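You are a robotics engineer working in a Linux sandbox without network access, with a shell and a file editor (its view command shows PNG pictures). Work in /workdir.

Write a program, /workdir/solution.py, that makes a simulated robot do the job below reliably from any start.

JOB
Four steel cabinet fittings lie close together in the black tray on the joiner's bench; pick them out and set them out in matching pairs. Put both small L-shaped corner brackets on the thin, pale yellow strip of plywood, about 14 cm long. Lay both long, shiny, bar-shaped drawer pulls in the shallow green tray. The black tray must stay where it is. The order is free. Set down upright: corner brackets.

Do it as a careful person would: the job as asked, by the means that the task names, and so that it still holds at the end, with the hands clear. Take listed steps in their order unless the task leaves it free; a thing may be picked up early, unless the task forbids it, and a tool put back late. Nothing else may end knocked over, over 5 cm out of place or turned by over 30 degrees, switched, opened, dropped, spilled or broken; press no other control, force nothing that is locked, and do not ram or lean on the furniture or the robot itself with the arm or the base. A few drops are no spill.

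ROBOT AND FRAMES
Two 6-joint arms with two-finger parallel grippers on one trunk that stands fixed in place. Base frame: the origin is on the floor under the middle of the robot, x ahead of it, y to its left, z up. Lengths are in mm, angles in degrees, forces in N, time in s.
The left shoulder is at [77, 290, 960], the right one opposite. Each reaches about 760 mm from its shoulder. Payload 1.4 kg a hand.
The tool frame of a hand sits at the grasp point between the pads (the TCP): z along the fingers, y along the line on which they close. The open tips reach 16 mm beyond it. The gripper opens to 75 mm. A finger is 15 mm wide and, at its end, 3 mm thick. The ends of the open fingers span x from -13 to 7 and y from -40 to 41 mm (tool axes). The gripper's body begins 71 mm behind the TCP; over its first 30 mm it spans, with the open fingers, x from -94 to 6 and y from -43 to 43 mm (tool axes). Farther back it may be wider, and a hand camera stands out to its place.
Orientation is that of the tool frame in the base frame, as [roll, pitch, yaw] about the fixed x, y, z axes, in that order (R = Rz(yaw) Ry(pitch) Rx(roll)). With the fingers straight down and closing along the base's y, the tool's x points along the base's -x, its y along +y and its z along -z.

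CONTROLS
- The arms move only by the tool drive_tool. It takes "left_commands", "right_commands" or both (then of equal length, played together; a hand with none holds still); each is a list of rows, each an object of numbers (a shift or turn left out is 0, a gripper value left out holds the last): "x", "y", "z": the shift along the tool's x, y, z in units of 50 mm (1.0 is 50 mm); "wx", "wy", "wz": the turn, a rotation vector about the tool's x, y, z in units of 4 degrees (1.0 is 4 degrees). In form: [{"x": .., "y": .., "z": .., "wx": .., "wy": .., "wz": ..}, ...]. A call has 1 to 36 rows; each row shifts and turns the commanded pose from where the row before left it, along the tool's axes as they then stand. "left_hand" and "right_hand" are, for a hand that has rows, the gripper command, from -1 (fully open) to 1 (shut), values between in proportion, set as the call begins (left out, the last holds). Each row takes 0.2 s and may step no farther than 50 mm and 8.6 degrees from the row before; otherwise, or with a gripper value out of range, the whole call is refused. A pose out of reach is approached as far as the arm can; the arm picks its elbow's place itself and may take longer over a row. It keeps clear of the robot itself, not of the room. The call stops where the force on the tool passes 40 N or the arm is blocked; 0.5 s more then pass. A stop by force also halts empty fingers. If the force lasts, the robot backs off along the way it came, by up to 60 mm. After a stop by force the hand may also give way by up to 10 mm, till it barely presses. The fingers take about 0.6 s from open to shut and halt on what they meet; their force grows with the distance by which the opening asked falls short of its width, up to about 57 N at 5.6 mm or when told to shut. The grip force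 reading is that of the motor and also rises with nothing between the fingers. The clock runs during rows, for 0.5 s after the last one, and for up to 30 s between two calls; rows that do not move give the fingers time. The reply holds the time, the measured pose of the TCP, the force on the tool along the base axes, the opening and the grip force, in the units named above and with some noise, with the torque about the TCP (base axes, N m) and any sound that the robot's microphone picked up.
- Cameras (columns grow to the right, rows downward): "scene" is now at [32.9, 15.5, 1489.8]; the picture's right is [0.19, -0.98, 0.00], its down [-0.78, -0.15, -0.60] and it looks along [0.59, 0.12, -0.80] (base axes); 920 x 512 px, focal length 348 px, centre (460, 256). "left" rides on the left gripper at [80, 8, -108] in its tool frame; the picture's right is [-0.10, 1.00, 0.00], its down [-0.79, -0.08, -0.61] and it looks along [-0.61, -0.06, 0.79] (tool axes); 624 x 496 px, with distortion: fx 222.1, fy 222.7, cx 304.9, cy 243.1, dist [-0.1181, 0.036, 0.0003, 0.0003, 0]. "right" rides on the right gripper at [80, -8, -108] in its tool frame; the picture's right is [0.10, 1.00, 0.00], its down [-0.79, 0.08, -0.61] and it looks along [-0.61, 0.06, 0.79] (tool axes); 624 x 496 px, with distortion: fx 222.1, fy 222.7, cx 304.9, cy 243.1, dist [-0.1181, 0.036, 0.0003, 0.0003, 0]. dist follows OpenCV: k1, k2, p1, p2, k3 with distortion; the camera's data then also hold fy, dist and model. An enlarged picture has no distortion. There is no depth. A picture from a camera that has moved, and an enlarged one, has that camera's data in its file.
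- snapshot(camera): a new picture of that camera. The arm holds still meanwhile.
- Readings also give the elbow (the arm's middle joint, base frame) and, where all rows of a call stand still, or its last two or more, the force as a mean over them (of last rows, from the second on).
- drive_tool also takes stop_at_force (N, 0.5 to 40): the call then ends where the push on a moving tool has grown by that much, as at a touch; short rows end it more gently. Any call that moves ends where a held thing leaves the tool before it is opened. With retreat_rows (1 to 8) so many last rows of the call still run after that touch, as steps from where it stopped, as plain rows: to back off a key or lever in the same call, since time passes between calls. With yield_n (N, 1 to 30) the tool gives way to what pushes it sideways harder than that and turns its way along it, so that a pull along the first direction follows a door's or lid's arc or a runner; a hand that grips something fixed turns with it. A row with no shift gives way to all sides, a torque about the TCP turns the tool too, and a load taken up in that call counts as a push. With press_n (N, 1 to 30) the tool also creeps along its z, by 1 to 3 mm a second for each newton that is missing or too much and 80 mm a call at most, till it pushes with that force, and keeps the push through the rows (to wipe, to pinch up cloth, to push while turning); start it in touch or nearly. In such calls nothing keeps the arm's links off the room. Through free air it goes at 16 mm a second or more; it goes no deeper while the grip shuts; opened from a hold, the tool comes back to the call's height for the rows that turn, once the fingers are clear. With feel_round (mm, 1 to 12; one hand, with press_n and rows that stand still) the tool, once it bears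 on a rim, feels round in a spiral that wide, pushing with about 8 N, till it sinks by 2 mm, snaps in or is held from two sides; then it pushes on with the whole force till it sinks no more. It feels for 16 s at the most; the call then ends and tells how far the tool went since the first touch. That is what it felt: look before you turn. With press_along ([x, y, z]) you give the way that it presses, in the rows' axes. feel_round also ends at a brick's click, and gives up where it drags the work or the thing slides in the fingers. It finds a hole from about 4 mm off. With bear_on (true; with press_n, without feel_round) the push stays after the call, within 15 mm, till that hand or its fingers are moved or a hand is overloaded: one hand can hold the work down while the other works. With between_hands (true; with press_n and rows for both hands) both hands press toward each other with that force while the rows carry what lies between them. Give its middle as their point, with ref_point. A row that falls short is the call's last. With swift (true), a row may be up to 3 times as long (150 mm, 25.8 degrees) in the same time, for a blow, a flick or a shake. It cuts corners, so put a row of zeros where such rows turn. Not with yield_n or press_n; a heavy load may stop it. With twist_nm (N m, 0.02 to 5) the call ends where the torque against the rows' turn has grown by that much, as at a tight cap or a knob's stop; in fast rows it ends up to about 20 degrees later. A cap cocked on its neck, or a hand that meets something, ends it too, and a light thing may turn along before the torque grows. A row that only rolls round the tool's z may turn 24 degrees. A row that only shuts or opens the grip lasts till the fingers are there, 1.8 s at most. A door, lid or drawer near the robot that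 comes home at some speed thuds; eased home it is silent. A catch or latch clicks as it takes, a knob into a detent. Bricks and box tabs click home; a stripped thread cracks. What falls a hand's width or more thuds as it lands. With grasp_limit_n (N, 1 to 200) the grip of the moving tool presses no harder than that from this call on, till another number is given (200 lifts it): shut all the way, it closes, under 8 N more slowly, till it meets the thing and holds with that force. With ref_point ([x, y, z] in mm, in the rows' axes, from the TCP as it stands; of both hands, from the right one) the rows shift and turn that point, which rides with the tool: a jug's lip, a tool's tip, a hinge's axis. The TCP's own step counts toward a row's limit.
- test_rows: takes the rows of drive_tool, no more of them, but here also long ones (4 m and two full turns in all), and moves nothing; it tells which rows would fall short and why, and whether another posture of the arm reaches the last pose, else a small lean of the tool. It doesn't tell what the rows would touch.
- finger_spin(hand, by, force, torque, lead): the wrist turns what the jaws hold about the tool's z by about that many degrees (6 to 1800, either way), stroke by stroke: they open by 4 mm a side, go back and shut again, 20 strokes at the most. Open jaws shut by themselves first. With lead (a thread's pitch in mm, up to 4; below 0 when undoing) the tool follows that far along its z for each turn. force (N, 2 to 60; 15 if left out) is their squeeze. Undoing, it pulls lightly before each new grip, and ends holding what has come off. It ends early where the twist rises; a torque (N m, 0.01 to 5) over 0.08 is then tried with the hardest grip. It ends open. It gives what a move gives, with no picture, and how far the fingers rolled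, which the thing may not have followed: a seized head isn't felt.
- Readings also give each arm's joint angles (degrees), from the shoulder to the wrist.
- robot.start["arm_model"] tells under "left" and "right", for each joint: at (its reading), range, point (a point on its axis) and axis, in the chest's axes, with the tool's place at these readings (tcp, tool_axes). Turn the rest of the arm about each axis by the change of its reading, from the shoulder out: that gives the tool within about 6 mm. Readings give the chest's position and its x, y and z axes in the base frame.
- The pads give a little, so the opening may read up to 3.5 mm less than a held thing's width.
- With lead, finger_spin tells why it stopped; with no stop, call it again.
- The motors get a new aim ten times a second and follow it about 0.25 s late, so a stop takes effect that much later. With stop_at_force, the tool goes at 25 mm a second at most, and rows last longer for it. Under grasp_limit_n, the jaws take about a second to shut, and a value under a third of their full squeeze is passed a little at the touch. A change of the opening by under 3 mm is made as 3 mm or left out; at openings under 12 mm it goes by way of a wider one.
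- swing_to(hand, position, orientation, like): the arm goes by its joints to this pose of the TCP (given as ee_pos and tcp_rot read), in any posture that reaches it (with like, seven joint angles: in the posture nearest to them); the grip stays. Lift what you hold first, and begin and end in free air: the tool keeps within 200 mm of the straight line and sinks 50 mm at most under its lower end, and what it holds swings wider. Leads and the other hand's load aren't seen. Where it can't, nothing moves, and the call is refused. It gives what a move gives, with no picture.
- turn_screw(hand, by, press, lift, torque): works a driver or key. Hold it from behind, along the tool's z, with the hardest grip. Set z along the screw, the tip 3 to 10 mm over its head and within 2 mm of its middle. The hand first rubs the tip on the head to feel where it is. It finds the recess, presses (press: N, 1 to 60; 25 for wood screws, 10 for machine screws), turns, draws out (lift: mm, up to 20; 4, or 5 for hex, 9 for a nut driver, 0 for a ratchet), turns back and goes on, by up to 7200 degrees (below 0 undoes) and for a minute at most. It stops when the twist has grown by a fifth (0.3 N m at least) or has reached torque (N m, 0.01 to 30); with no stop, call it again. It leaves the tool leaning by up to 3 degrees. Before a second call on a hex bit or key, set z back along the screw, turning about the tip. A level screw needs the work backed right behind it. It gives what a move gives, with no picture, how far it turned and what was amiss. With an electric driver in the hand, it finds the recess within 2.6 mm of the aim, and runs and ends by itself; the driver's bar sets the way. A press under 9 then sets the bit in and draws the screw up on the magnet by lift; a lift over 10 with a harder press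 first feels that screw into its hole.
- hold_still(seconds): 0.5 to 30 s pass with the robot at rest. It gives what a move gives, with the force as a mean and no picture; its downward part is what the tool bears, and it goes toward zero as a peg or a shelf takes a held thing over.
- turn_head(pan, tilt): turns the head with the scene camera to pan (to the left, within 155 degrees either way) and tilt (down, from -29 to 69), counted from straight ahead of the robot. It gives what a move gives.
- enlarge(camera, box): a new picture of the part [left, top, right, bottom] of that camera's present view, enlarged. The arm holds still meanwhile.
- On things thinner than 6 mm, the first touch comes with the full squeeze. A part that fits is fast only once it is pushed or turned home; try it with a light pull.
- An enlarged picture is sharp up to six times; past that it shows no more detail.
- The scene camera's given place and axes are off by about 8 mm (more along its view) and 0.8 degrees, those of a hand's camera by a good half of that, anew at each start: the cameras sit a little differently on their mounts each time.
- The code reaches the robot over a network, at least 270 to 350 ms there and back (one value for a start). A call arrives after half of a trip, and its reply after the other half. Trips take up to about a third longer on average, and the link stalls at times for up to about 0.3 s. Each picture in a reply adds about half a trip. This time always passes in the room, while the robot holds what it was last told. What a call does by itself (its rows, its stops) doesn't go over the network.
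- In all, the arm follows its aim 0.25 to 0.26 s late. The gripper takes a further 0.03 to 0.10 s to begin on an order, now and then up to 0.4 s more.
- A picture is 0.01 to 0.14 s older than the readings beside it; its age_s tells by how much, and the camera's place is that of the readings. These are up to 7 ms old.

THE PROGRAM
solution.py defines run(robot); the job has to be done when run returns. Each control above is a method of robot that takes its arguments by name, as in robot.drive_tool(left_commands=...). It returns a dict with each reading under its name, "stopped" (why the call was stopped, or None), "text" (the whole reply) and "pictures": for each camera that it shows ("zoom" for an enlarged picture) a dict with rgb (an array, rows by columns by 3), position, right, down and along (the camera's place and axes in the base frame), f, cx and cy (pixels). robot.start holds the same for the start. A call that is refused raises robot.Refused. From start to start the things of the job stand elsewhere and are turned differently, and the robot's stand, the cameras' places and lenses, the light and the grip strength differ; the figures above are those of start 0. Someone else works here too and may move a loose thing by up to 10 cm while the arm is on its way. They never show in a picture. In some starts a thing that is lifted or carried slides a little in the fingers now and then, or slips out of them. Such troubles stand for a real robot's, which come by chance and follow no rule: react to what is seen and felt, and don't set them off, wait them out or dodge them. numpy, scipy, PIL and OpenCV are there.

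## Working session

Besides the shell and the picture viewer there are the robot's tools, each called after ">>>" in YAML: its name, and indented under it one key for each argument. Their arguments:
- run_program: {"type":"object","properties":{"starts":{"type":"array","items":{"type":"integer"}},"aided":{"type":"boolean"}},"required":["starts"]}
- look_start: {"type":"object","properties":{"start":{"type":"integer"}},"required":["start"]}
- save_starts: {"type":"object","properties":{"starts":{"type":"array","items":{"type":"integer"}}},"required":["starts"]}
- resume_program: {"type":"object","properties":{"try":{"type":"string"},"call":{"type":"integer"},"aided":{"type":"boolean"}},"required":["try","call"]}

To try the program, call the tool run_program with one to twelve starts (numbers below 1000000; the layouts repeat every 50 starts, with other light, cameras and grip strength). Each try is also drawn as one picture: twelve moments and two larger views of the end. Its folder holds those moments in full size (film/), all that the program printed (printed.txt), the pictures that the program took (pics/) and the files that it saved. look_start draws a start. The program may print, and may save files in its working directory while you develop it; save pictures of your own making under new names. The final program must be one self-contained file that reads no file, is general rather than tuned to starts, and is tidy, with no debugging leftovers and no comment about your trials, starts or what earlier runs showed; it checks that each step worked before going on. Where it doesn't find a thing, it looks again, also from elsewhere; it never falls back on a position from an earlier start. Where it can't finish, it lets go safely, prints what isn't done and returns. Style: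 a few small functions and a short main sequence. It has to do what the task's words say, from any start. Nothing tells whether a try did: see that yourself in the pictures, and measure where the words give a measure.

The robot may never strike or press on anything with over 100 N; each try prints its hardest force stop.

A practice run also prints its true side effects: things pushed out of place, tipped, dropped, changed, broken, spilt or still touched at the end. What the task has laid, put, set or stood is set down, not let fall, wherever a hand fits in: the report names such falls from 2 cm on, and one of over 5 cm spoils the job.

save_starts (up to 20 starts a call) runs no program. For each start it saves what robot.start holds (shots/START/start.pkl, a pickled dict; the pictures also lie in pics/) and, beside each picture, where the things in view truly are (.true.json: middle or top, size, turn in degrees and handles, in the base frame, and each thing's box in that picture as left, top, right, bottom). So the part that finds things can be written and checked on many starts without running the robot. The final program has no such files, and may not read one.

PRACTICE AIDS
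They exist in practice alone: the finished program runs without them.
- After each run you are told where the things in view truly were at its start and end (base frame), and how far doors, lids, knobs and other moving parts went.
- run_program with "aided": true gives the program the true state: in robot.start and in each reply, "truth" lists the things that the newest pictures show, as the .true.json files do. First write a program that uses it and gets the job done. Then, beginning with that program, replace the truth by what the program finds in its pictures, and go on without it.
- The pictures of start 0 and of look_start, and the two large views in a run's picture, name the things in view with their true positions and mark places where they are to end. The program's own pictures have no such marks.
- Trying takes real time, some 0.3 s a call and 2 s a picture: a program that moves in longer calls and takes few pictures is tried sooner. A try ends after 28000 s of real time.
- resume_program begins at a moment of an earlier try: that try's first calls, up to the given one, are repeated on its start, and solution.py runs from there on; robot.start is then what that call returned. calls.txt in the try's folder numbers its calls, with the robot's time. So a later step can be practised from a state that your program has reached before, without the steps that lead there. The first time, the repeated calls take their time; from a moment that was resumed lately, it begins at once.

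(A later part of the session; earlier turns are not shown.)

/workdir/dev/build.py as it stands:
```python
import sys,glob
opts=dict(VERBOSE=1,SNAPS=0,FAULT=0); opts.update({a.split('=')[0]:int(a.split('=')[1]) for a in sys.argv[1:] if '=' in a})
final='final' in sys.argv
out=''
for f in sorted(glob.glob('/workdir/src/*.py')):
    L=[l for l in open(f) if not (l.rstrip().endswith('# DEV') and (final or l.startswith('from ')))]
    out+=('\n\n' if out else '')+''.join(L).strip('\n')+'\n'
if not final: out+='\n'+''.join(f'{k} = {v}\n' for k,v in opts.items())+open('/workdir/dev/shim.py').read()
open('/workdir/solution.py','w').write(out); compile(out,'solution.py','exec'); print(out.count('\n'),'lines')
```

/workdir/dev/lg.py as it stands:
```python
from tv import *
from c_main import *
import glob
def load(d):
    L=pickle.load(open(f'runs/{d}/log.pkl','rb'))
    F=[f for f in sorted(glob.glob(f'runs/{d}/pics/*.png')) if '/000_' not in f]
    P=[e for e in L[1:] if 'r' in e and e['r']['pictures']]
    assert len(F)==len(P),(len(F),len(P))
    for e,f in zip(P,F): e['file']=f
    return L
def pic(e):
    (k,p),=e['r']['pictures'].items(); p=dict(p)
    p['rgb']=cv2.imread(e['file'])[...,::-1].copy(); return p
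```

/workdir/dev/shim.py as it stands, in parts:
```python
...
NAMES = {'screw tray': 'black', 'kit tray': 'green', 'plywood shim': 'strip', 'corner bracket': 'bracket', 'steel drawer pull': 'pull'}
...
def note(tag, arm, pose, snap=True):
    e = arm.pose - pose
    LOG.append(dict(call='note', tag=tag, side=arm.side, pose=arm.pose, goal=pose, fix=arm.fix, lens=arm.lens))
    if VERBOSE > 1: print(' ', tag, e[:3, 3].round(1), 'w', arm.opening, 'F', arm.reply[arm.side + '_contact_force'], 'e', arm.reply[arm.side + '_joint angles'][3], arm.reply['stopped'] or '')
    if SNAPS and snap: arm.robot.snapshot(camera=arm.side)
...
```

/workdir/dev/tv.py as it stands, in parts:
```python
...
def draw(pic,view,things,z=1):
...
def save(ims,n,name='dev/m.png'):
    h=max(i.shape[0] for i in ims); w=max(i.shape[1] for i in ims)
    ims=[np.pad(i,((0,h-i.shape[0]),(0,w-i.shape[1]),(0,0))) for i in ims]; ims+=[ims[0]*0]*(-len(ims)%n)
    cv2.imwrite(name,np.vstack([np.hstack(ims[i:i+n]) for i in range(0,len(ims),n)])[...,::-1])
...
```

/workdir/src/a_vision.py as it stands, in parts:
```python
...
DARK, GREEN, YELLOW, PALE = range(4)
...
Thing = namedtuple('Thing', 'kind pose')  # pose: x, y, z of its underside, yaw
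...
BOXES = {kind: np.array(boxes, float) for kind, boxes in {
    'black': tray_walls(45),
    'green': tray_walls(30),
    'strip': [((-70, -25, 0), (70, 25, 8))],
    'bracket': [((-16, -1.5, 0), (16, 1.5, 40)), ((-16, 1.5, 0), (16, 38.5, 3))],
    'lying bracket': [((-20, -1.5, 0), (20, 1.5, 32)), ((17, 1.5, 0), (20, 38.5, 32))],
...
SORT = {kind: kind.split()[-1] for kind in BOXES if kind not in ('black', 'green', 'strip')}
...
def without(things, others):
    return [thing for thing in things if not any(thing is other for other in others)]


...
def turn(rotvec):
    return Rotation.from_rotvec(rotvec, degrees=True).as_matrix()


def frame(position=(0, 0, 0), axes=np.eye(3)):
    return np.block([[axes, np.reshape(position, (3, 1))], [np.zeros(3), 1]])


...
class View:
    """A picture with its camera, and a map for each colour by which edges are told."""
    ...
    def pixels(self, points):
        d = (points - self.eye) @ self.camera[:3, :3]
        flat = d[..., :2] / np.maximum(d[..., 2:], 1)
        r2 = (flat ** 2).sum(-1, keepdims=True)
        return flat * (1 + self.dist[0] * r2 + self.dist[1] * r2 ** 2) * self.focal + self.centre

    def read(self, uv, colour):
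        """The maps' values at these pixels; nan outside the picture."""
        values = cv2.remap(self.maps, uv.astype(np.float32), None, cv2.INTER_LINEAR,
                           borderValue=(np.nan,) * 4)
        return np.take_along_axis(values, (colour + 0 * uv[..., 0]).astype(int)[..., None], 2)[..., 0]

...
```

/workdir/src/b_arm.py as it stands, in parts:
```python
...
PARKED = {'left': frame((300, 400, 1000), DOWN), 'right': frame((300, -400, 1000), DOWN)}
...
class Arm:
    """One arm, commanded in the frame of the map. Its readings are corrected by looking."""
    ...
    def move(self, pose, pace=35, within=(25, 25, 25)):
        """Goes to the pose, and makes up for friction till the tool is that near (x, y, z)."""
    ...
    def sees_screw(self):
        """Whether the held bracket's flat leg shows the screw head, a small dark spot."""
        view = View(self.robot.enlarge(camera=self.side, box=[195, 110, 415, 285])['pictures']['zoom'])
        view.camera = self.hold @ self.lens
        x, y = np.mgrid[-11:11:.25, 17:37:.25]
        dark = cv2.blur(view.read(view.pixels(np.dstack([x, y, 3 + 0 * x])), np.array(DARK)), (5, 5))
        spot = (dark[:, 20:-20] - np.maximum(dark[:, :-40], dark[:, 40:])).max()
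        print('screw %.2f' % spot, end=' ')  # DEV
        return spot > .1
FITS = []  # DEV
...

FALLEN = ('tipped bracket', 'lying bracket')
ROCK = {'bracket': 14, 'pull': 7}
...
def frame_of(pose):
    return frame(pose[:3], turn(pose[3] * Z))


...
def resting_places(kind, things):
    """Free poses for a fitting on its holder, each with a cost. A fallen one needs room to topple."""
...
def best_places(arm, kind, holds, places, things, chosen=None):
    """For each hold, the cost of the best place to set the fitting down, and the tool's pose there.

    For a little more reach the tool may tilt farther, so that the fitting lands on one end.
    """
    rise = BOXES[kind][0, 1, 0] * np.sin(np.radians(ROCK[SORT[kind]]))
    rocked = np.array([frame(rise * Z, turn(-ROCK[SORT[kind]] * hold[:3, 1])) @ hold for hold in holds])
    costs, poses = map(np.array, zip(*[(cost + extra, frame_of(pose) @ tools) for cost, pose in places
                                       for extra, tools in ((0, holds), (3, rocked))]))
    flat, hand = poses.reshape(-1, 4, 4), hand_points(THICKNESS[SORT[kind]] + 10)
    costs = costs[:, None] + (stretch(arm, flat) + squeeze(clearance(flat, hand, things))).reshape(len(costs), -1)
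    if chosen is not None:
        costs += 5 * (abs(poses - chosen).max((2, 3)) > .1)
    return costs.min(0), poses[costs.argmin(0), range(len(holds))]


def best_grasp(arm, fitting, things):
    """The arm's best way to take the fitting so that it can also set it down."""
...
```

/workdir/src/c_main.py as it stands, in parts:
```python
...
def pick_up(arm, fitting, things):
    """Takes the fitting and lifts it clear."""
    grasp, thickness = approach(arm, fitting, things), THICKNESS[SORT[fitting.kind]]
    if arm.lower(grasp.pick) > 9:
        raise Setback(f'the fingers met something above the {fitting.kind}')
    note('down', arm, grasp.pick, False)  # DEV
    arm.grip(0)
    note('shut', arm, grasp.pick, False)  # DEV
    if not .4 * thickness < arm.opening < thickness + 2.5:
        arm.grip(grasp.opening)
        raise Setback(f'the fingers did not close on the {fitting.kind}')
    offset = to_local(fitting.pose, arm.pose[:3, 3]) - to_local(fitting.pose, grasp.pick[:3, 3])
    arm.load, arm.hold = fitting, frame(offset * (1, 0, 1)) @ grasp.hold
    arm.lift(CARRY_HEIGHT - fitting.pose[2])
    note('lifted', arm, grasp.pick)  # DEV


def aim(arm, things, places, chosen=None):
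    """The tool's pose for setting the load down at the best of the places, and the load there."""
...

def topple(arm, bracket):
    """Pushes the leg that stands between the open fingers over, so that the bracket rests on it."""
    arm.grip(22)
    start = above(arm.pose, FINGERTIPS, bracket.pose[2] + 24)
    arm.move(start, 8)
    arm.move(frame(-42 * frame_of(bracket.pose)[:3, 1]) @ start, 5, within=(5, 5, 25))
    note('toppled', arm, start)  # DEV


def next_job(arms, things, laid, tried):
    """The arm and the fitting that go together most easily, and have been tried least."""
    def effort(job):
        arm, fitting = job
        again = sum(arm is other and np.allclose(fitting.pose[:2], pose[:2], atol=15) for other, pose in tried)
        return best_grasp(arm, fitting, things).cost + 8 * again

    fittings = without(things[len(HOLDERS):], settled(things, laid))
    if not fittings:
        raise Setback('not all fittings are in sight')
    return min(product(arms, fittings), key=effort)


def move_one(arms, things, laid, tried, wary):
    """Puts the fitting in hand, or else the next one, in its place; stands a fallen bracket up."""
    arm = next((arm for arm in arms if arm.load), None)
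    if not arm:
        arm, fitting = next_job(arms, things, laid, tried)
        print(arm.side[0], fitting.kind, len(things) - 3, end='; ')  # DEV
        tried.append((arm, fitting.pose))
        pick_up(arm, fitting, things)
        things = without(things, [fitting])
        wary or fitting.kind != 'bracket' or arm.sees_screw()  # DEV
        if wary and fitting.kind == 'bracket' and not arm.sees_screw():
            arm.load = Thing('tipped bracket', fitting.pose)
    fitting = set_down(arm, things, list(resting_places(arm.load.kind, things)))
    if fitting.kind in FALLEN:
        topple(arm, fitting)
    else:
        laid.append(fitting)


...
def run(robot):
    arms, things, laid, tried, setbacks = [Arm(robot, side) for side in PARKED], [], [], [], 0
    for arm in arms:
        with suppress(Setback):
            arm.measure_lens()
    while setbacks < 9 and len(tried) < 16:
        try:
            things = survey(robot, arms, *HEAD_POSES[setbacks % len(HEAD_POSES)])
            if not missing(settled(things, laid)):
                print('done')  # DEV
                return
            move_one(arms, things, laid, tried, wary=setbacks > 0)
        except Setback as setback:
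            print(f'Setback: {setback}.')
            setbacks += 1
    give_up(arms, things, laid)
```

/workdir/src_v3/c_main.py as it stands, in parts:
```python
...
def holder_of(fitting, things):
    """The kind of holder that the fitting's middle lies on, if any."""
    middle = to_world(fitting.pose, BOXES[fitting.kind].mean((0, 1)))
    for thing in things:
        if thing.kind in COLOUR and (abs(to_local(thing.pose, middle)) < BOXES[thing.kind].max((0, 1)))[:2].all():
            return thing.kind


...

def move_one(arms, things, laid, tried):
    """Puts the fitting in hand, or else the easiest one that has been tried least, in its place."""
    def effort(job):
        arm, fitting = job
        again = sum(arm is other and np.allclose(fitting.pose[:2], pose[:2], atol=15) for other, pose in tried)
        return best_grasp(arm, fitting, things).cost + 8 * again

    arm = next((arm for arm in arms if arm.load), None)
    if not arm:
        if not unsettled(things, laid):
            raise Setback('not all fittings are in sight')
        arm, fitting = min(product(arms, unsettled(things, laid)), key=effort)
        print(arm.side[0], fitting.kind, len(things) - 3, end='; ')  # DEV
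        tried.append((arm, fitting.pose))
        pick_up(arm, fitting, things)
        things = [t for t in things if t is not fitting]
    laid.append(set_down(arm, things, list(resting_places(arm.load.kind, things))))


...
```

```bash
cd /workdir && cat > dev/top.py <<'E'
from lg import *
TT=lambda r:' '.join('%d,%d,%d/%d/%d'%(*t['centre'],t['yaw'],t['tilt']) for t in r.get('truth',[]) if NAMES.get(t['name'])=='bracket' and 'centre' in t)
for d in sorted(glob.glob('runs/'+sys.argv[1]+'*')):
    L=load(d[5:]); print(d)
    for i,e in enumerate(L):
        if e['call']=='note' and e['tag']=='toppled':
            j=max(k for k in range(i) if L[k]['call']=='note' and L[k]['tag']=='placed')
            for x in L[j-1:i]:
                if x['call']=='drive_tool': print('  ',x['n'],x['r'][e['side']+'_ee_pos'],x['r'][e['side']+'_grip_width'],TT(x['r']))
E
python3 dev/top.py 016 | head -40
cat > dev/scr.py <<'E'
from lg import *
ims=[]
for d in sorted(glob.glob('runs/'+sys.argv[1]+'*')):
    L=load(d[5:])
    for e in L:
        if e['call']=='enlarge' and e['kw']['box'][0]==195 and e['kw']['camera']!='scene': ims.append(cv2.resize(pic(e)['rgb'],None,fx=.4,fy=.4))
save(ims,5)
E
python3 dev/scr.py 016
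```

```text
runs/016_start700003
   133 [475.9, -88.2, 855.9] 2.1 412,-86,828/4/0 479,-65,828/94/1
   134 [475.0, -87.3, 850.8] 14.0 412,-86,828/4/0 479,-65,828/93/0
   135 [475.0, -87.9, 852.1] 22.1 412,-86,828/4/0 479,-65,828/93/0
   136 [474.6, -87.6, 852.5] 22.1 412,-86,828/4/0 479,-65,828/93/0
   137 [481.6, -129.1, 861.0] 22.1 412,-86,828/4/0 483,-93,829/87/4
runs/016_start700011
   177 [534.9, -242.2, 852.5] 2.1 506,-176,828/-59/0 517,-245,829/-149/2
   178 [535.9, -241.5, 852.5] 14.0 506,-176,828/-59/0 517,-244,828/-151/0
   179 [536.0, -241.8, 852.5] 22.1 506,-176,828/-59/0 517,-244,828/-151/0
   180 [538.1, -241.6, 852.4] 22.1 506,-176,828/-59/0 517,-244,828/-151/0
   181 [569.2, -220.4, 845.5] 22.1 506,-176,828/-59/0 547,-237,828/-97/0
runs/016_start700020
   171 [510.5, -164.1, 851.8] 2.1 526,-177,832/-29/1 547,-111,828/57/0
   172 [509.8, -163.6, 851.4] 14.1 526,-178,828/-29/0 547,-111,828/57/0
   173 [509.5, -163.6, 851.4] 22.0 526,-178,828/-29/0 547,-111,828/57/0
   174 [509.5, -163.5, 851.4] 22.0 526,-178,828/-29/0 547,-111,828/57/0
   175 [474.2, -143.0, 849.5] 22.0 500,-162,828/-29/1 547,-111,828/57/0
runs/016_start700027
   160 [483.3, -214.5, 844.3] 2.0 481,-232,829/-84/2 415,-224,828/7/0
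   161 [483.5, -214.7, 844.3] 14.0 481,-232,828/-83/0 415,-224,828/7/0
   162 [483.7, -214.6, 844.5] 22.0 481,-232,828/-83/0 415,-224,828/7/0
   163 [483.6, -214.6, 844.5] 22.0 481,-232,828/-83/0 415,-224,828/7/0
   164 [480.1, -173.0, 846.4] 22.0 480,-201,829/-79/4 415,-224,828/7/0
runs/016_start700031
   160 [471.6, -109.0, 853.2] 2.0 505,-44,828/62/0 483,-88,828/62/1
   161 [472.3, -110.0, 854.4] 14.0 505,-44,828/62/0 483,-88,828/62/0
   162 [472.4, -109.8, 854.3] 22.1 505,-44,828/62/0 483,-88,828/62/0
   163 [472.2, -110.1, 854.3] 22.1 505,-44,828/62/0 483,-88,828/62/0
   164 [455.4, -147.0, 858.9] 22.1 505,-44,828/62/0 470,-116,828/61/0
runs/016_start700042
   50 [572.9, -181.0, 860.5] 2.0 574,-206,829/-64/6 556,-43,824/0/0
   51 [573.2, -181.1, 860.6] 14.0 575,-205,828/-62/0 556,-43,824/0/0
   52 [573.2, -181.1, 860.6] 22.0 575,-205,828/-62/0 556,-43,824/0/0
   53 [574.3, -181.8, 860.2] 22.0 575,-205,828/-62/0 556,-43,824/0/0
   54 [554.4, -146.6, 847.4] 22.0 562,-183,828/-63/0 556,-43,824/0/0
```

View /workdir/dev/m.png

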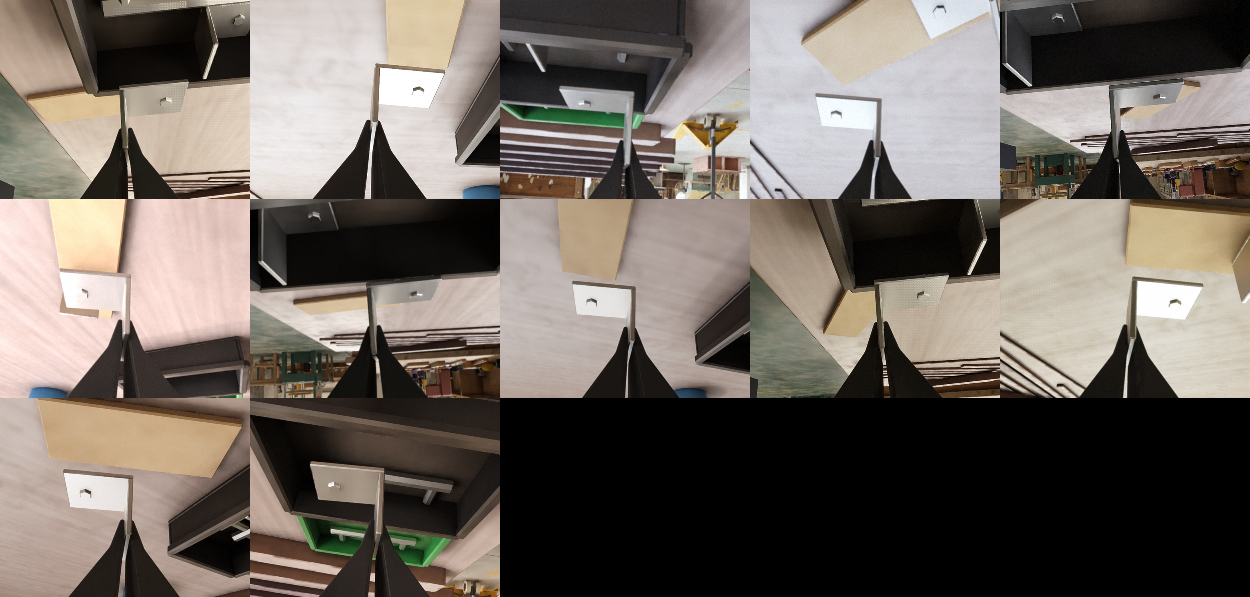

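```bash
cd /workdir && python3 - <<'E'
s=open('src/b_arm.py').read()
a=s.index("    For a little more reach the tool"); b=s.index("    flat, hand = poses")
s=s[:a]+'''    For a little more reach the tool may tilt farther, so that the fitting lands on one end.
    A fallen bracket is set on its edge, leaning so far that it will settle on the pinched leg.
    """
    rock = ROCK[SORT[kind]]
    rise = BOXES[kind][0, 1, 0] * np.sin(np.radians(rock))
    ways = (0, holds), (3, np.array([frame(rise * Z, turn(-rock * hold[:3, 1])) @ hold for hold in holds]))
    if kind in FALLEN:
        ways = [(0, frame(Z, turn(FALLEN[kind] * X)) @ holds)]
    costs, poses = map(np.array, zip(*[(cost + extra, frame_of(pose) @ tools)
                                       for cost, pose in places for extra, tools in ways]))
'''+s[b:]
s=s.replace("FALLEN = ('tipped bracket', 'lying bracket')","FALLEN = {'tipped bracket': 55, 'lying bracket': 46}  # and the lean that takes it past its balance")
s=s.replace('''a small dark spot."""''','''a spot unlike the steel round it."""''')
s=s.replace('''        dark = cv2.blur(view.read(view.pixels(np.dstack([x, y, 3 + 0 * x])), np.array(DARK)), (5, 5))
        spot = (dark[:, 20:-20] - np.maximum(dark[:, :-40], dark[:, 40:])).max()
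''','''        leg = cv2.blur(view.read(view.pixels(np.dstack([x, y, 3 + 0 * x])), np.array(DARK)), (5, 5))
        middle, sides = leg[:, 20:-20], np.sort([leg[:, :-40], leg[:, 40:]], 0)
        spot = abs(middle - middle.clip(*sides)).max()
''')
open('src/b_arm.py','w').write(s)
s=open('src/c_main.py').read()
a=s.index("def topple("); b=s.index("def next_job(")
s=s[:a]+'''def topple(arm, bracket):
    """Draws the fingers from under a bracket that leans on them."""
    start = arm.pose
    arm.move(start @ frame(-35 * Z), 6)
    note('toppled', arm, start)  # DEV


'''+s[b:]
open('src/c_main.py','w').write(s)
E
cat dev/t5.py; cat > dev/t21.py <<'E'
from lg import *
class R: pass
for d in sorted(glob.glob('runs/01[36]*'))[::1]:
    L=load(d[5:]); r=R(); r.start=dict(L[0]['r']); r.start['pictures']={k:{**p,'rgb':np.zeros((4,4,3))} for k,p in r.start['pictures'].items()}
    arms=[Arm(r,s) for s in PARKED]; S=[e for e in L if e['call']=='survey']
    th=[Thing(*t) for t in S[-1]['things']]; B=[t for t in th if t.kind=='bracket' and holder_of(t,th)=='strip']; out=[]
    for b in B:
        t=Thing('tipped bracket',b.pose); T=without(th,[b])+[t]; o=[]
        for a in arms:
            g=best_grasp(a,b,th); c=best_places(a,t.kind,g.hold[None],list(resting_places(t.kind,without(th,[b]))),without(th,[b]))[0][0]
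            o.append('%s %.0f>%.0f (%.0f)'%(a.side[0],g.cost,c,best_grasp(a,t,T).cost))
        out.append(' '.join(o))
    print(d[14:],' | '.join(out))
E
python3 dev/t21.py
```

```text
from tv import *
from b_arm import *
import json
np.set_printoptions(precision=0)
class R: pass
def desc(T):
    z=T[:3,2]; return '%3.0f'%np.degrees(np.arccos(-z[2]))
for s in (range(int(sys.argv[1]),50,2) if ',' not in sys.argv[1] else map(int,sys.argv[1].split(','))):
    r=R(); r.start=pickle.load(open(f'shots/{s}/start.pkl','rb'))
    tr=[]
    import glob
    for f in glob.glob(f'shots/{s}/pics/*.true.json')+glob.glob(f'shots/{s}/*.true.json'):
        j=json.load(open(f)); tr+=j if isinstance(j,list) else next(v for v in j.values() if isinstance(v,list))
    T={t.kind:t for t in true_things(tr)}
    if 'black' not in T:
        x=sorted({tuple(t.pose) for t in true_things(tr) if t.kind=='bracket'})[0]; T['black']=Thing('black',np.array([x[0]+62.5,x[1]+33,800,0]))
    if len([k for k in T if k in COLOUR])<3: print(s,'missing'); continue
    T={k:Thing(k,t.pose+[float(sys.argv[2]),0,0,0]) for k,t in T.items()}
    b=T['black'].pose
    th=[T[k] for k in COLOUR]; todo=[Thing(k,b+d) for k,d in (('bracket',[-62.5,-33,4,-90]),('bracket',[-2.5,-33,4,-90]),('pull',[-10,-11.5,4,0]),('pull',[-5,22.5,4,0]))]
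    names={id(t):n for t,n in zip(todo,('nb','fb','p1','p2'))}
    arms=[Arm(r,h) for h in ('left','right')]; out='%2d %d %3d'%(s,b[0],b[1]); t0=time.time()
    while todo:
        p,arm,fit=min(((best_grasp(a,f,th+todo),a,f) for a in arms for f in todo),key=lambda p:p[0].cost)
        if not np.isfinite(p.cost): out+=' STUCK'; break
        rr=min(9,clearance(p.pick[None],hand_points(p.opening),th+todo)[0]); todo=[t for t in todo if t is not fit]
        c,P=best_places(arm,fit.kind,p.hold[None],th+todo); W=P[0]@np.linalg.inv(p.hold)
        lean=np.degrees(np.arcsin(abs(p.pick[2,1])))
        out+='|%s%s c%2.0f t%s l%2.0f o%d r%1.0f/%2.0f e%3.0f/%3.0f'%(arm.side[0],names[id(fit)],p.cost,desc(p.hold),lean,p.opening,rr,clearance(P,hand_points(THICKNESS[fit.kind]+10),th+todo)[0],arm.postures(raised(p.pick[None],60))[0][0,2],arm.postures(raised(P,60))[0][0,2])
        out+=' s%.0f/%.0f'%(arm.postures(raised(p.pick[None],60))[1][0],arm.postures(raised(P,60))[1][0])
        out+=' @%d,%d,%d k%d'%(*to_local(T[GOAL[fit.kind]].pose,W[:3,3]+18.5*W[:3,1]*(fit.kind=='bracket'))[:2].round(),round(np.degrees(np.arctan2(W[1,0],W[0,0]))-T[GOAL[fit.kind]].pose[3])%360,W[2,2]<.999)
        th=th+[Thing(fit.kind,np.r_[W[:2,3],800+FLOOR[GOAL[fit.kind]],np.degrees(np.arctan2(W[1,0],W[0,0]))])]
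    if 'STUCK' in out or len(sys.argv)>3: print(out,'%.0fs'%(time.time()-t0))
268853 l 1>1 (1) r 3>1 (3) | l 2>7 (9) r 3>8 (9)
376951 l inf>11 (inf) r 3>2 (3) | l inf>27 (inf) r 2>2 (2)
654159 l 16>2 (12) r 0>3 (2) | l inf>inf (inf) r 0>3 (4)
684704 l 3>1 (3) r 1>0 (1) | l 5>inf (12) r 1>6 (6)
724985 l 11>2 (10) r 0>0 (0) | l inf>inf (inf) r 0>5 (5)
733439 l 2>inf (inf) r 2>2 (4) | l 2>inf (19) r 3>12 (14)
776839 l 1>inf (inf) r 2>2 (4) | l 1>inf (12) r 2>8 (10)
778820 l 5>3 (8) r 1>2 (3)
834820 l 5>inf (25) r 1>2 (3) | l 2>inf (25) r 2>8 (9)
883388 l 3>2 (3) r 0>0 (1) | l 6>5 (9) r 0>3 (4)
968127 l 25>3 (15) r 2>2 (2) | l 14>3 (12) r 2>2 (2)
989230 l 13>4 (14) r 3>2 (4) | l inf>inf (inf) r 2>2 (2)
700003 l 1>1 (1) r 3>1 (3) | l 3>inf (inf) r 3>2 (3)
700011 l inf>21 (inf) r 0>0 (0) | l inf>19 (inf) r 0>4 (4)
700020 l 5>15 (19) r 2>2 (3) | l 3>inf (inf) r 2>9 (10)
700027 l 22>3 (13) r 2>2 (2) | l 3>1 (4) r 4>2 (4)
700031 l 1>3 (5) r 2>1 (2) | l 1>9 (8) r 2>7 (8)
700042 l 17>inf (inf) r 0>23 (14) | l inf>inf (inf) r 0>6 (7)/workdir/src/a_vision.py:222: RuntimeWarning: invalid value encountered in divide
  yellow = (self.rgb[..., :2].min(2) - self.rgb[..., 2]) / np.percentile(self.rgb[..., 1], 80)
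```

```bash
cd /workdir && sed -i 's/        ways = \[(0, frame(Z, turn(FALLEN\[kind\] \* X)) @ holds)\]/        ways = (0, frame(Z, turn(FALLEN[kind] * X)) @ holds), (40, holds)/' src/b_arm.py && python3 dev/build.py FAULT=5 SNAPS=1
```

```text
1133 lines
```

>>> run_program:
  starts: [700103,700111,700120,700127,700131,700142]
  aided: true

```text
start 700103: the program ran to its end; ended at 649 s after 303 calls; force stops 0; side effects: none; picture: runs/017_start700103/film.png
truly, at the start (base frame, mm): corner bracket middle [496.0, 7.0, 824.0], turned 0.0 degrees; plywood shim middle [446.0, -83.0, 804.0], turned -176.0 degrees; corner bracket middle [556.0, 7.0, 824.0], turned 0.0 degrees; steel drawer pull middle [530.0, 40.0, 809.0], turned 0.0 degrees; kit tray top [499.0, 173.0, 804.0], turned -177.0 degrees; steel drawer pull middle [535.0, 74.0, 809.0], turned 0.0 degrees; kit tray middle [499.0, 173.0, 815.0], turned -177.0 degrees; screw tray middle [540.0, 40.0, 822.0], turned 0.0 degrees; ash caul middle [610.0, 300.0, 817.0], turned -5.0 degrees
truly, at the end (base frame, mm): corner bracket middle [480.0, -80.0, 828.0], turned 4.0 degrees; plywood shim middle [446.0, -83.0, 804.0], turned -176.0 degrees; corner bracket middle [412.0, -86.0, 828.0], turned 5.0 degrees; steel drawer pull middle [499.0, 201.0, 809.0], turned 3.0 degrees; kit tray top [499.0, 173.0, 804.0], turned -177.0 degrees; steel drawer pull middle [501.0, 157.0, 809.0], turned 3.0 degrees; kit tray middle [499.0, 173.0, 815.0], turned -177.0 degrees; ash caul middle [610.0, 300.0, 817.0], turned -5.0 degrees; mitred rail middle [654.0, -563.0, 822.0], turned 33.0 degrees; bed slat middle [694.0, 470.0, 848.0], turned -4.0 degrees; bed slat middle [705.0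, 420.0, 820.0], turned -4.0 degrees
l bracket 4; Setback: [toppled].
(bracket 85) l pull 4; (lying bracket 94) r lying bracket 4; Setback: the fingers did not close on the lying bracket.
(bracket 118) l bracket 4; screw 0.00 l bracket 4; screw 1.19 r bracket 4; screw 0.58 l pull 4; done
cpu 238 s

start 700111: the program ran to its end; ended at 545 s after 274 calls; force stops 0; side effects: none; picture: runs/017_start700111/film.png
truly, at the start (base frame, mm): corner bracket middle [546.0, 7.0, 824.0], turned 0.0 degrees; plywood shim middle [521.0, -206.0, 804.0], turned 121.0 degrees; corner bracket middle [606.0, 7.0, 824.0], turned 0.0 degrees; steel drawer pull middle [580.0, 40.0, 809.0], turned 0.0 degrees; kit tray top [590.0, 170.0, 804.0], turned 0.0 degrees; steel drawer pull middle [585.0, 74.0, 809.0], turned 0.0 degrees; kit tray middle [590.0, 170.0, 815.0], turned 0.0 degrees; screw tray middle [590.0, 40.0, 822.0], turned 0.0 degrees; ash caul middle [660.0, 300.0, 817.0], turned -5.0 degrees
truly, at the end (base frame, mm): corner bracket middle [500.0, -178.0, 828.0], turned -62.0 degrees; plywood shim middle [521.0, -206.0, 804.0], turned 121.0 degrees; corner bracket middle [543.0, -231.0, 828.0], turned -60.0 degrees; steel drawer pull middle [592.0, 154.0, 809.0], turned 0.0 degrees; kit tray top [590.0, 170.0, 804.0], turned 0.0 degrees; steel drawer pull middle [590.0, 197.0, 809.0], turned 0.0 degrees; ash caul middle [660.0, 300.0, 817.0], turned -5.0 degrees; kit tray middle [590.0, 170.0, 815.0], turned 0.0 degrees
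l pull 4; r bracket 4; screw 0.50 l pull 4; r bracket 4; Setback: [toppled].
r bracket 4; screw 0.01 r bracket 4; screw 0.95 done
cpu 166 s

start 700120: the program ran to its end; ended at 552 s after 272 calls; force stops 0; side effects: none; picture: runs/017_start700120/film.png
truly, at the start (base frame, mm): corner bracket middle [446.0, 57.0, 824.0], turned 0.0 degrees; plywood shim middle [526.0, -136.0, 804.0], turned 61.0 degrees; corner bracket middle [506.0, 57.0, 824.0], turned 0.0 degrees; steel drawer pull middle [480.0, 90.0, 809.0], turned 0.0 degrees; kit tray top [490.0, 220.0, 804.0], turned 0.0 degrees; steel drawer pull middle [485.0, 124.0, 809.0], turned 0.0 degrees; kit tray middle [490.0, 220.0, 815.0], turned 0.0 degrees; screw tray middle [490.0, 90.0, 822.0], turned 0.0 degrees; ash caul middle [560.0, 350.0, 817.0], turned -5.0 degrees
truly, at the end (base frame, mm): corner bracket middle [511.0, -163.0, 828.0], turned -118.0 degrees; plywood shim middle [526.0, -136.0, 804.0], turned 61.0 degrees; corner bracket middle [542.0, -112.0, 828.0], turned 58.0 degrees; steel drawer pull middle [491.0, 247.0, 809.0], turned 0.0 degrees; kit tray top [490.0, 220.0, 804.0], turned 0.0 degrees; steel drawer pull middle [491.0, 204.0, 809.0], turned 0.0 degrees; ash caul middle [560.0, 350.0, 817.0], turned -5.0 degrees; kit tray middle [490.0, 220.0, 815.0], turned 0.0 degrees; mitred rail middle [604.0, -513.0, 822.0], turned 33.0 degrees; bed slat middle [644.0, 520.0, 848.0], turned -4.0 degrees; screw tray middle [490.0, 94.0, 822.0], turned 0.0 degrees; bed slat middle [655.0, 470.0, 820.0], turned -4.0 degrees; bed slat middle [657.0, 538.0, 820.0], turned -4.0 degrees; bed slat middle [670.0, 570.0, 864.0], turned -4.0 degrees
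l bracket 4; screw 0.70 l pull 4; r bracket 4; Setback: [toppled].
(bracket 160) r bracket 4; screw 0.03 r bracket 4; screw 1.19 l pull 4; done
cpu 176 s

start 700127: the program ran to its end; ended at 551 s after 273 calls; force stops 0; side effects: none; picture: runs/017_start700127/film.png
truly, at the start (base frame, mm): corner bracket middle [446.0, -43.0, 824.0], turned 0.0 degrees; plywood shim middle [449.0, -218.0, 804.0], turned -173.0 degrees; corner bracket middle [506.0, -43.0, 824.0], turned 0.0 degrees; steel drawer pull middle [480.0, -10.0, 809.0], turned 0.0 degrees; kit tray top [497.0, 117.0, 804.0], turned 178.0 degrees; steel drawer pull middle [485.0, 24.0, 809.0], turned 0.0 degrees; kit tray middle [497.0, 117.0, 815.0], turned 178.0 degrees; screw tray middle [490.0, -10.0, 822.0], turned 0.0 degrees; ash caul middle [560.0, 250.0, 817.0], turned -5.0 degrees
truly, at the end (base frame, mm): corner bracket middle [415.0, -220.0, 828.0], turned -82.0 degrees; plywood shim middle [449.0, -218.0, 804.0], turned -173.0 degrees; corner bracket middle [485.0, -216.0, 828.0], turned -83.0 degrees; steel drawer pull middle [499.0, 142.0, 809.0], turned -3.0 degrees; kit tray top [497.0, 117.0, 804.0], turned 178.0 degrees; steel drawer pull middle [497.0, 102.0, 809.0], turned -2.0 degrees; ash caul middle [560.0, 250.0, 817.0], turned -5.0 degrees; bed slat middle [644.0, 420.0, 848.0], turned -4.0 degrees; kit tray middle [497.0, 117.0, 815.0], turned 178.0 degrees; bed slat middle [655.0, 370.0, 820.0], turned -4.0 degrees; bed slat middle [670.0, 470.0, 864.0], turned -4.0 degrees; bed slat middle [657.0, 438.0, 820.0], turned -4.0 degrees; bed slat middle [654.0, 538.0, 864.0], turned -4.0 degrees; mitred rail middle [604.0, -613.0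, 822.0], turned 33.0 degrees; bed slat middle [644.0, 556.0, 848.0], turned -4.0 degrees; bed slat middle [655.0, 588.0, 880.0], turned -4.0 degrees
r bracket 4; Setback: [toppled].
l pull 4; r bracket 4; screw 0.01 r bracket 4; screw 0.46 l pull 4; r bracket 4; screw 0.92 done
cpu 177 s

start 700131: the program ran to its end; ended at 563 s after 278 calls; force stops 0; side effects: none; picture: runs/017_start700131/film.png
truly, at the start (base frame, mm): corner bracket middle [546.0, 57.0, 824.0], turned 0.0 degrees; plywood shim middle [492.0, -74.0, 804.0], turned -118.0 degrees; corner bracket middle [606.0, 57.0, 824.0], turned 0.0 degrees; steel drawer pull middle [580.0, 90.0, 809.0], turned 0.0 degrees; kit tray top [590.0, 220.0, 804.0], turned 0.0 degrees; steel drawer pull middle [585.0, 124.0, 809.0], turned 0.0 degrees; screw tray middle [590.0, 90.0, 822.0], turned 0.0 degrees; kit tray middle [590.0, 220.0, 815.0], turned 0.0 degrees
truly, at the end (base frame, mm): corner bracket middle [510.0, -46.0, 828.0], turned -117.0 degrees; plywood shim middle [492.0, -74.0, 804.0], turned -118.0 degrees; corner bracket middle [479.0, -107.0, 828.0], turned 63.0 degrees; steel drawer pull middle [589.0, 204.0, 809.0], turned 0.0 degrees; kit tray top [590.0, 220.0, 804.0], turned 0.0 degrees; steel drawer pull middle [590.0, 246.0, 809.0], turned 0.0 degrees; kit tray middle [590.0, 220.0, 815.0], turned 0.0 degrees; ash caul middle [660.0, 350.0, 817.0], turned -5.0 degrees; mitred rail middle [704.0, -513.0, 822.0], turned 33.0 degrees
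l pull 4; l bracket 4; Setback: [toppled].
(bracket 137) r bracket 4; screw 0.01 l bracket 4; screw 0.98 l pull 4; l bracket 4; screw 0.51 done
cpu 189 s

start 700142: the program ran to its end; ended at 608 s after 294 calls; force stops 0; side effects: none; picture: runs/017_start700142/film.png
truly, at the start (base frame, mm): corner bracket middle [496.0, -43.0, 824.0], turned 0.0 degrees; plywood shim middle [554.0, -157.0, 804.0], turned 116.0 degrees; corner bracket middle [556.0, -43.0, 824.0], turned 0.0 degrees; steel drawer pull middle [530.0, -10.0, 809.0], turned 0.0 degrees; kit tray top [540.0, 120.0, 804.0], turned 0.0 degrees; steel drawer pull middle [535.0, 24.0, 809.0], turned 0.0 degrees; screw tray middle [540.0, -10.0, 822.0], turned 0.0 degrees; kit tray middle [540.0, 120.0, 815.0], turned 0.0 degrees; ash caul middle [610.0, 250.0, 817.0], turned -5.0 degrees
truly, at the end (base frame, mm): corner bracket middle [542.0, -126.0, 828.0], turned -64.0 degrees; plywood shim middle [554.0, -157.0, 804.0], turned 116.0 degrees; corner bracket middle [569.0, -188.0, 828.0], turned -64.0 degrees; steel drawer pull middle [540.0, 146.0, 809.0], turned 0.0 degrees; kit tray top [540.0, 120.0, 804.0], turned 0.0 degrees; steel drawer pull middle [540.0, 104.0, 809.0], turned 0.0 degrees; ash caul middle [610.0, 250.0, 817.0], turned -5.0 degrees; kit tray middle [540.0, 120.0, 815.0], turned 0.0 degrees; bed slat middle [694.0, 420.0, 848.0], turned -4.0 degrees; bed slat middle [705.0, 370.0, 820.0], turned -4.0 degrees; bed slat middle [707.0, 438.0, 820.0], turned -4.0 degrees; bed slat middle [720.0, 470.0, 864.0], turned -4.0 degrees; mitred rail middle [654.0, -613.0, 822.0], turned 33.0 degrees
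r bracket 4; Setback: the strip holder is not where it was.
r bracket 4; screw 0.00 r bracket 4; screw 1.23 l pull 4; r bracket 4; screw 0.53 l pull 4; done
cpu 204 s
```

```bash
cd /workdir && python3 dev/top.py 017 | grep -v "^   [0-9]* .* 14\.[0-9] " ; python3 - <<'E'
import sys; sys.path[:0]=['dev']
from lg import *
L=load('017_start700120'); last=None
for i,e in enumerate(L):
    if e['call']=='note': tag=e['tag']
    for t in e.get('r',{}).get('truth',[]):
        if t['name']=='screw tray' and 'centre' in t:
            c=(t['centre'],t['yaw'])
            if c!=last: print(e['n'],e['call'],c,locals().get('tag'),e['r'].get('left_ee_pos'),e['r'].get('left_grip_width'),e['r'].get('left_contact_force')); last=c
ims=[]
L=load('017_start700142')
for i,e in enumerate(L):
    if e['call']=='look' and e['shares'][2]<.7:
        print(L[i-1]['n'],e['shares']); v=View(pic(L[i-1])); v.camera=e['after']@e['lens']; ims.append(draw(pic(L[i-1]),v,[Thing(*t) for t in e['things']]))
L=load('017_start700103'); S=[i for i,e in enumerate(L) if e['call']=='survey']
for k in (1,2,3):
    i=[i for i in range(S[k-1],S[k]) if L[i]['call']=='close' and L[i]['holder'][0]=='strip'][0]; v=View(pic(L[i-1])); v.camera=L[i]['camera']
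    ims.append(draw(pic(L[i-1]),v,[Thing(*t) for t in L[S[k]]['things']][3:])[:,150:774])
save([cv2.resize(i,None,fx=.68,fy=.68) for i in ims[:6]],3)
E
```

```text
runs/017_start700103
   46 [385.8, -90.3, 837.1] 1.9 496,7,824/0/0 405,-88,838/2/54
   47 [385.3, -90.7, 837.3] 13.9 496,7,824/0/0 403,-86,835/6/61
   48 [366.2, -67.4, 848.4] 13.9 496,7,824/0/0 400,-84,835/-2/60
   163 [414.1, -63.1, 832.6] 1.9 496,7,824/0/0 415,-79,836/93/34
   164 [414.1, -63.9, 833.4] 13.9 496,7,824/0/0 415,-76,835/93/28
   165 [396.7, -43.2, 849.7] 13.9 496,7,824/0/0 410,-60,828/98/0
runs/017_start700111
   174 [534.3, -211.6, 837.5] 2.1 502,-179,828/-59/0 546,-241,836/-60/54
   175 [535.9, -213.6, 843.2] 13.9 502,-178,829/-59/2 551,-249,836/-59/35
   176 [507.4, -199.7, 846.9] 13.9 500,-177,830/-60/5 536,-226,828/-168/90
   216 [514.0, -249.0, 827.6] 2.1 500,-178,828/-62/0 534,-238,836/-149/34
runs/017_start700120
   131 [485.4, -143.4, 833.8] 2.1 509,-162,836/-30/56 542,-112,828/58/0
   177 [502.2, -205.7, 837.1] 2.1 514,-183,837/-117/34 542,-112,828/58/0
runs/017_start700127
   48 [484.0, -182.2, 838.3] 2.1 446,-43,824/0/0 481,-208,837/-83/55
   135 [491.3, -238.1, 825.4] 2.0 447,-43,824/1/0 488,-218,836/-83/36
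runs/017_start700131
   90 [449.8, -97.0, 841.1] 2.0 472,-104,836/-27/57 606,58,824/0/0
   137 [474.2, -126.9, 822.6] 2.0 481,-107,836/-115/35 606,58,824/0/0
runs/017_start700142
   59 [552.0, -149.7, 839.9] 2.2 567,-180,838/-64/55 556,-43,824/0/0
   107 [550.8, -150.1, 834.0] 2.2 544,-131,836/-65/35 556,-43,824/0/0
0 start ([490.0, 90.0, 822.0], 0.0) None [319.7, 230.5, 1001.3] 75.0 [-0.1, 0.4, 0.3]
76 drive_tool ([490.0, 91.0, 822.0], 0.0) down [477.9, 78.9, 824.0] 10.1 [0.4, -0.4, 1.5]
78 drive_tool ([490.0, 92.0, 822.0], 0.0) shut [476.8, 79.7, 826.8] 10.1 [-0.4, -0.3, -3.6]
245 drive_tool ([490.0, 93.0, 822.0], 0.0) down [483.3, 113.5, 823.4] 10.1 [1.3, 0.2, 1.2]
247 drive_tool ([490.0, 94.0, 822.0], 0.0) shut [482.1, 114.1, 826.3] 10.1 [0.1, 0.0, -3.0]
42 [0.   0.25 0.49 0.27 0.06 0.  ]
189 [0.73 0.66 0.   0.23 0.93 0.76]
193 [0.68 0.7  0.   0.12 0.   0.72]
213 [0.   0.8  0.62 0.   0.58 0.37 0.44]
216 [0.34 0.78 0.37 0.   0.61 0.14 0.39]
277 [0.83 0.64 0.1  0.85 0.35 0.19]
```

View /workdir/dev/m.png

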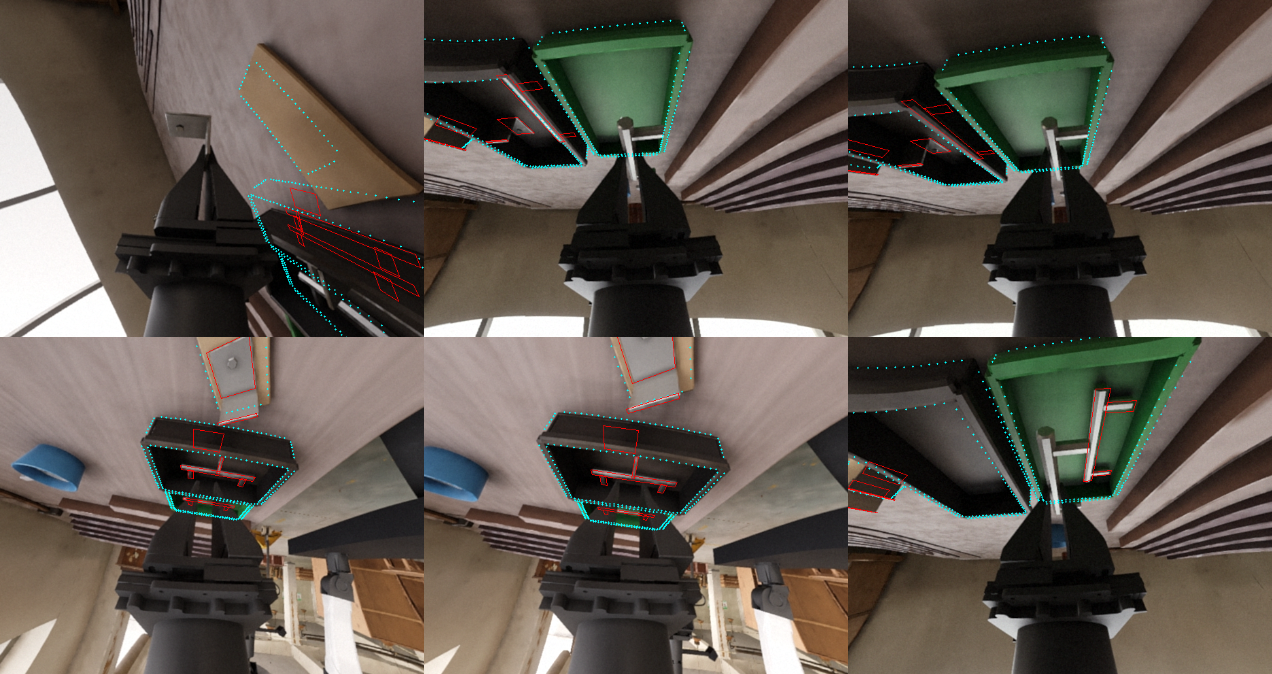

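```bash
cd /workdir && python3 - <<'E'
s=open('src/c_main.py').read()
s=s.replace("def move_one(arms, things, laid, tried, wary):","def move_one(arms, things, laid, tried):").replace(", wary=setbacks > 0)",")")
s=s.replace("""        wary or fitting.kind != 'bracket' or arm.sees_screw()  # DEV
        if wary and fitting.kind == 'bracket' and not arm.sees_screw():
            arm.load = Thing('tipped bracket', fitting.pose)
""","")
s=s.replace("""    note('lifted', arm, grasp.pick)  # DEV
""","""    note('lifted', arm, grasp.pick)  # DEV
    if fitting.kind == 'bracket' and not arm.sees_screw():
        arm.load = Thing('tipped bracket', fitting.pose)
""")
open('src/c_main.py','w').write(s)
E
sed -i 's/return spot > .1$/return spot > .15/' src/b_arm.py && python3 dev/build.py FAULT=2
```

```text
1132 lines
```

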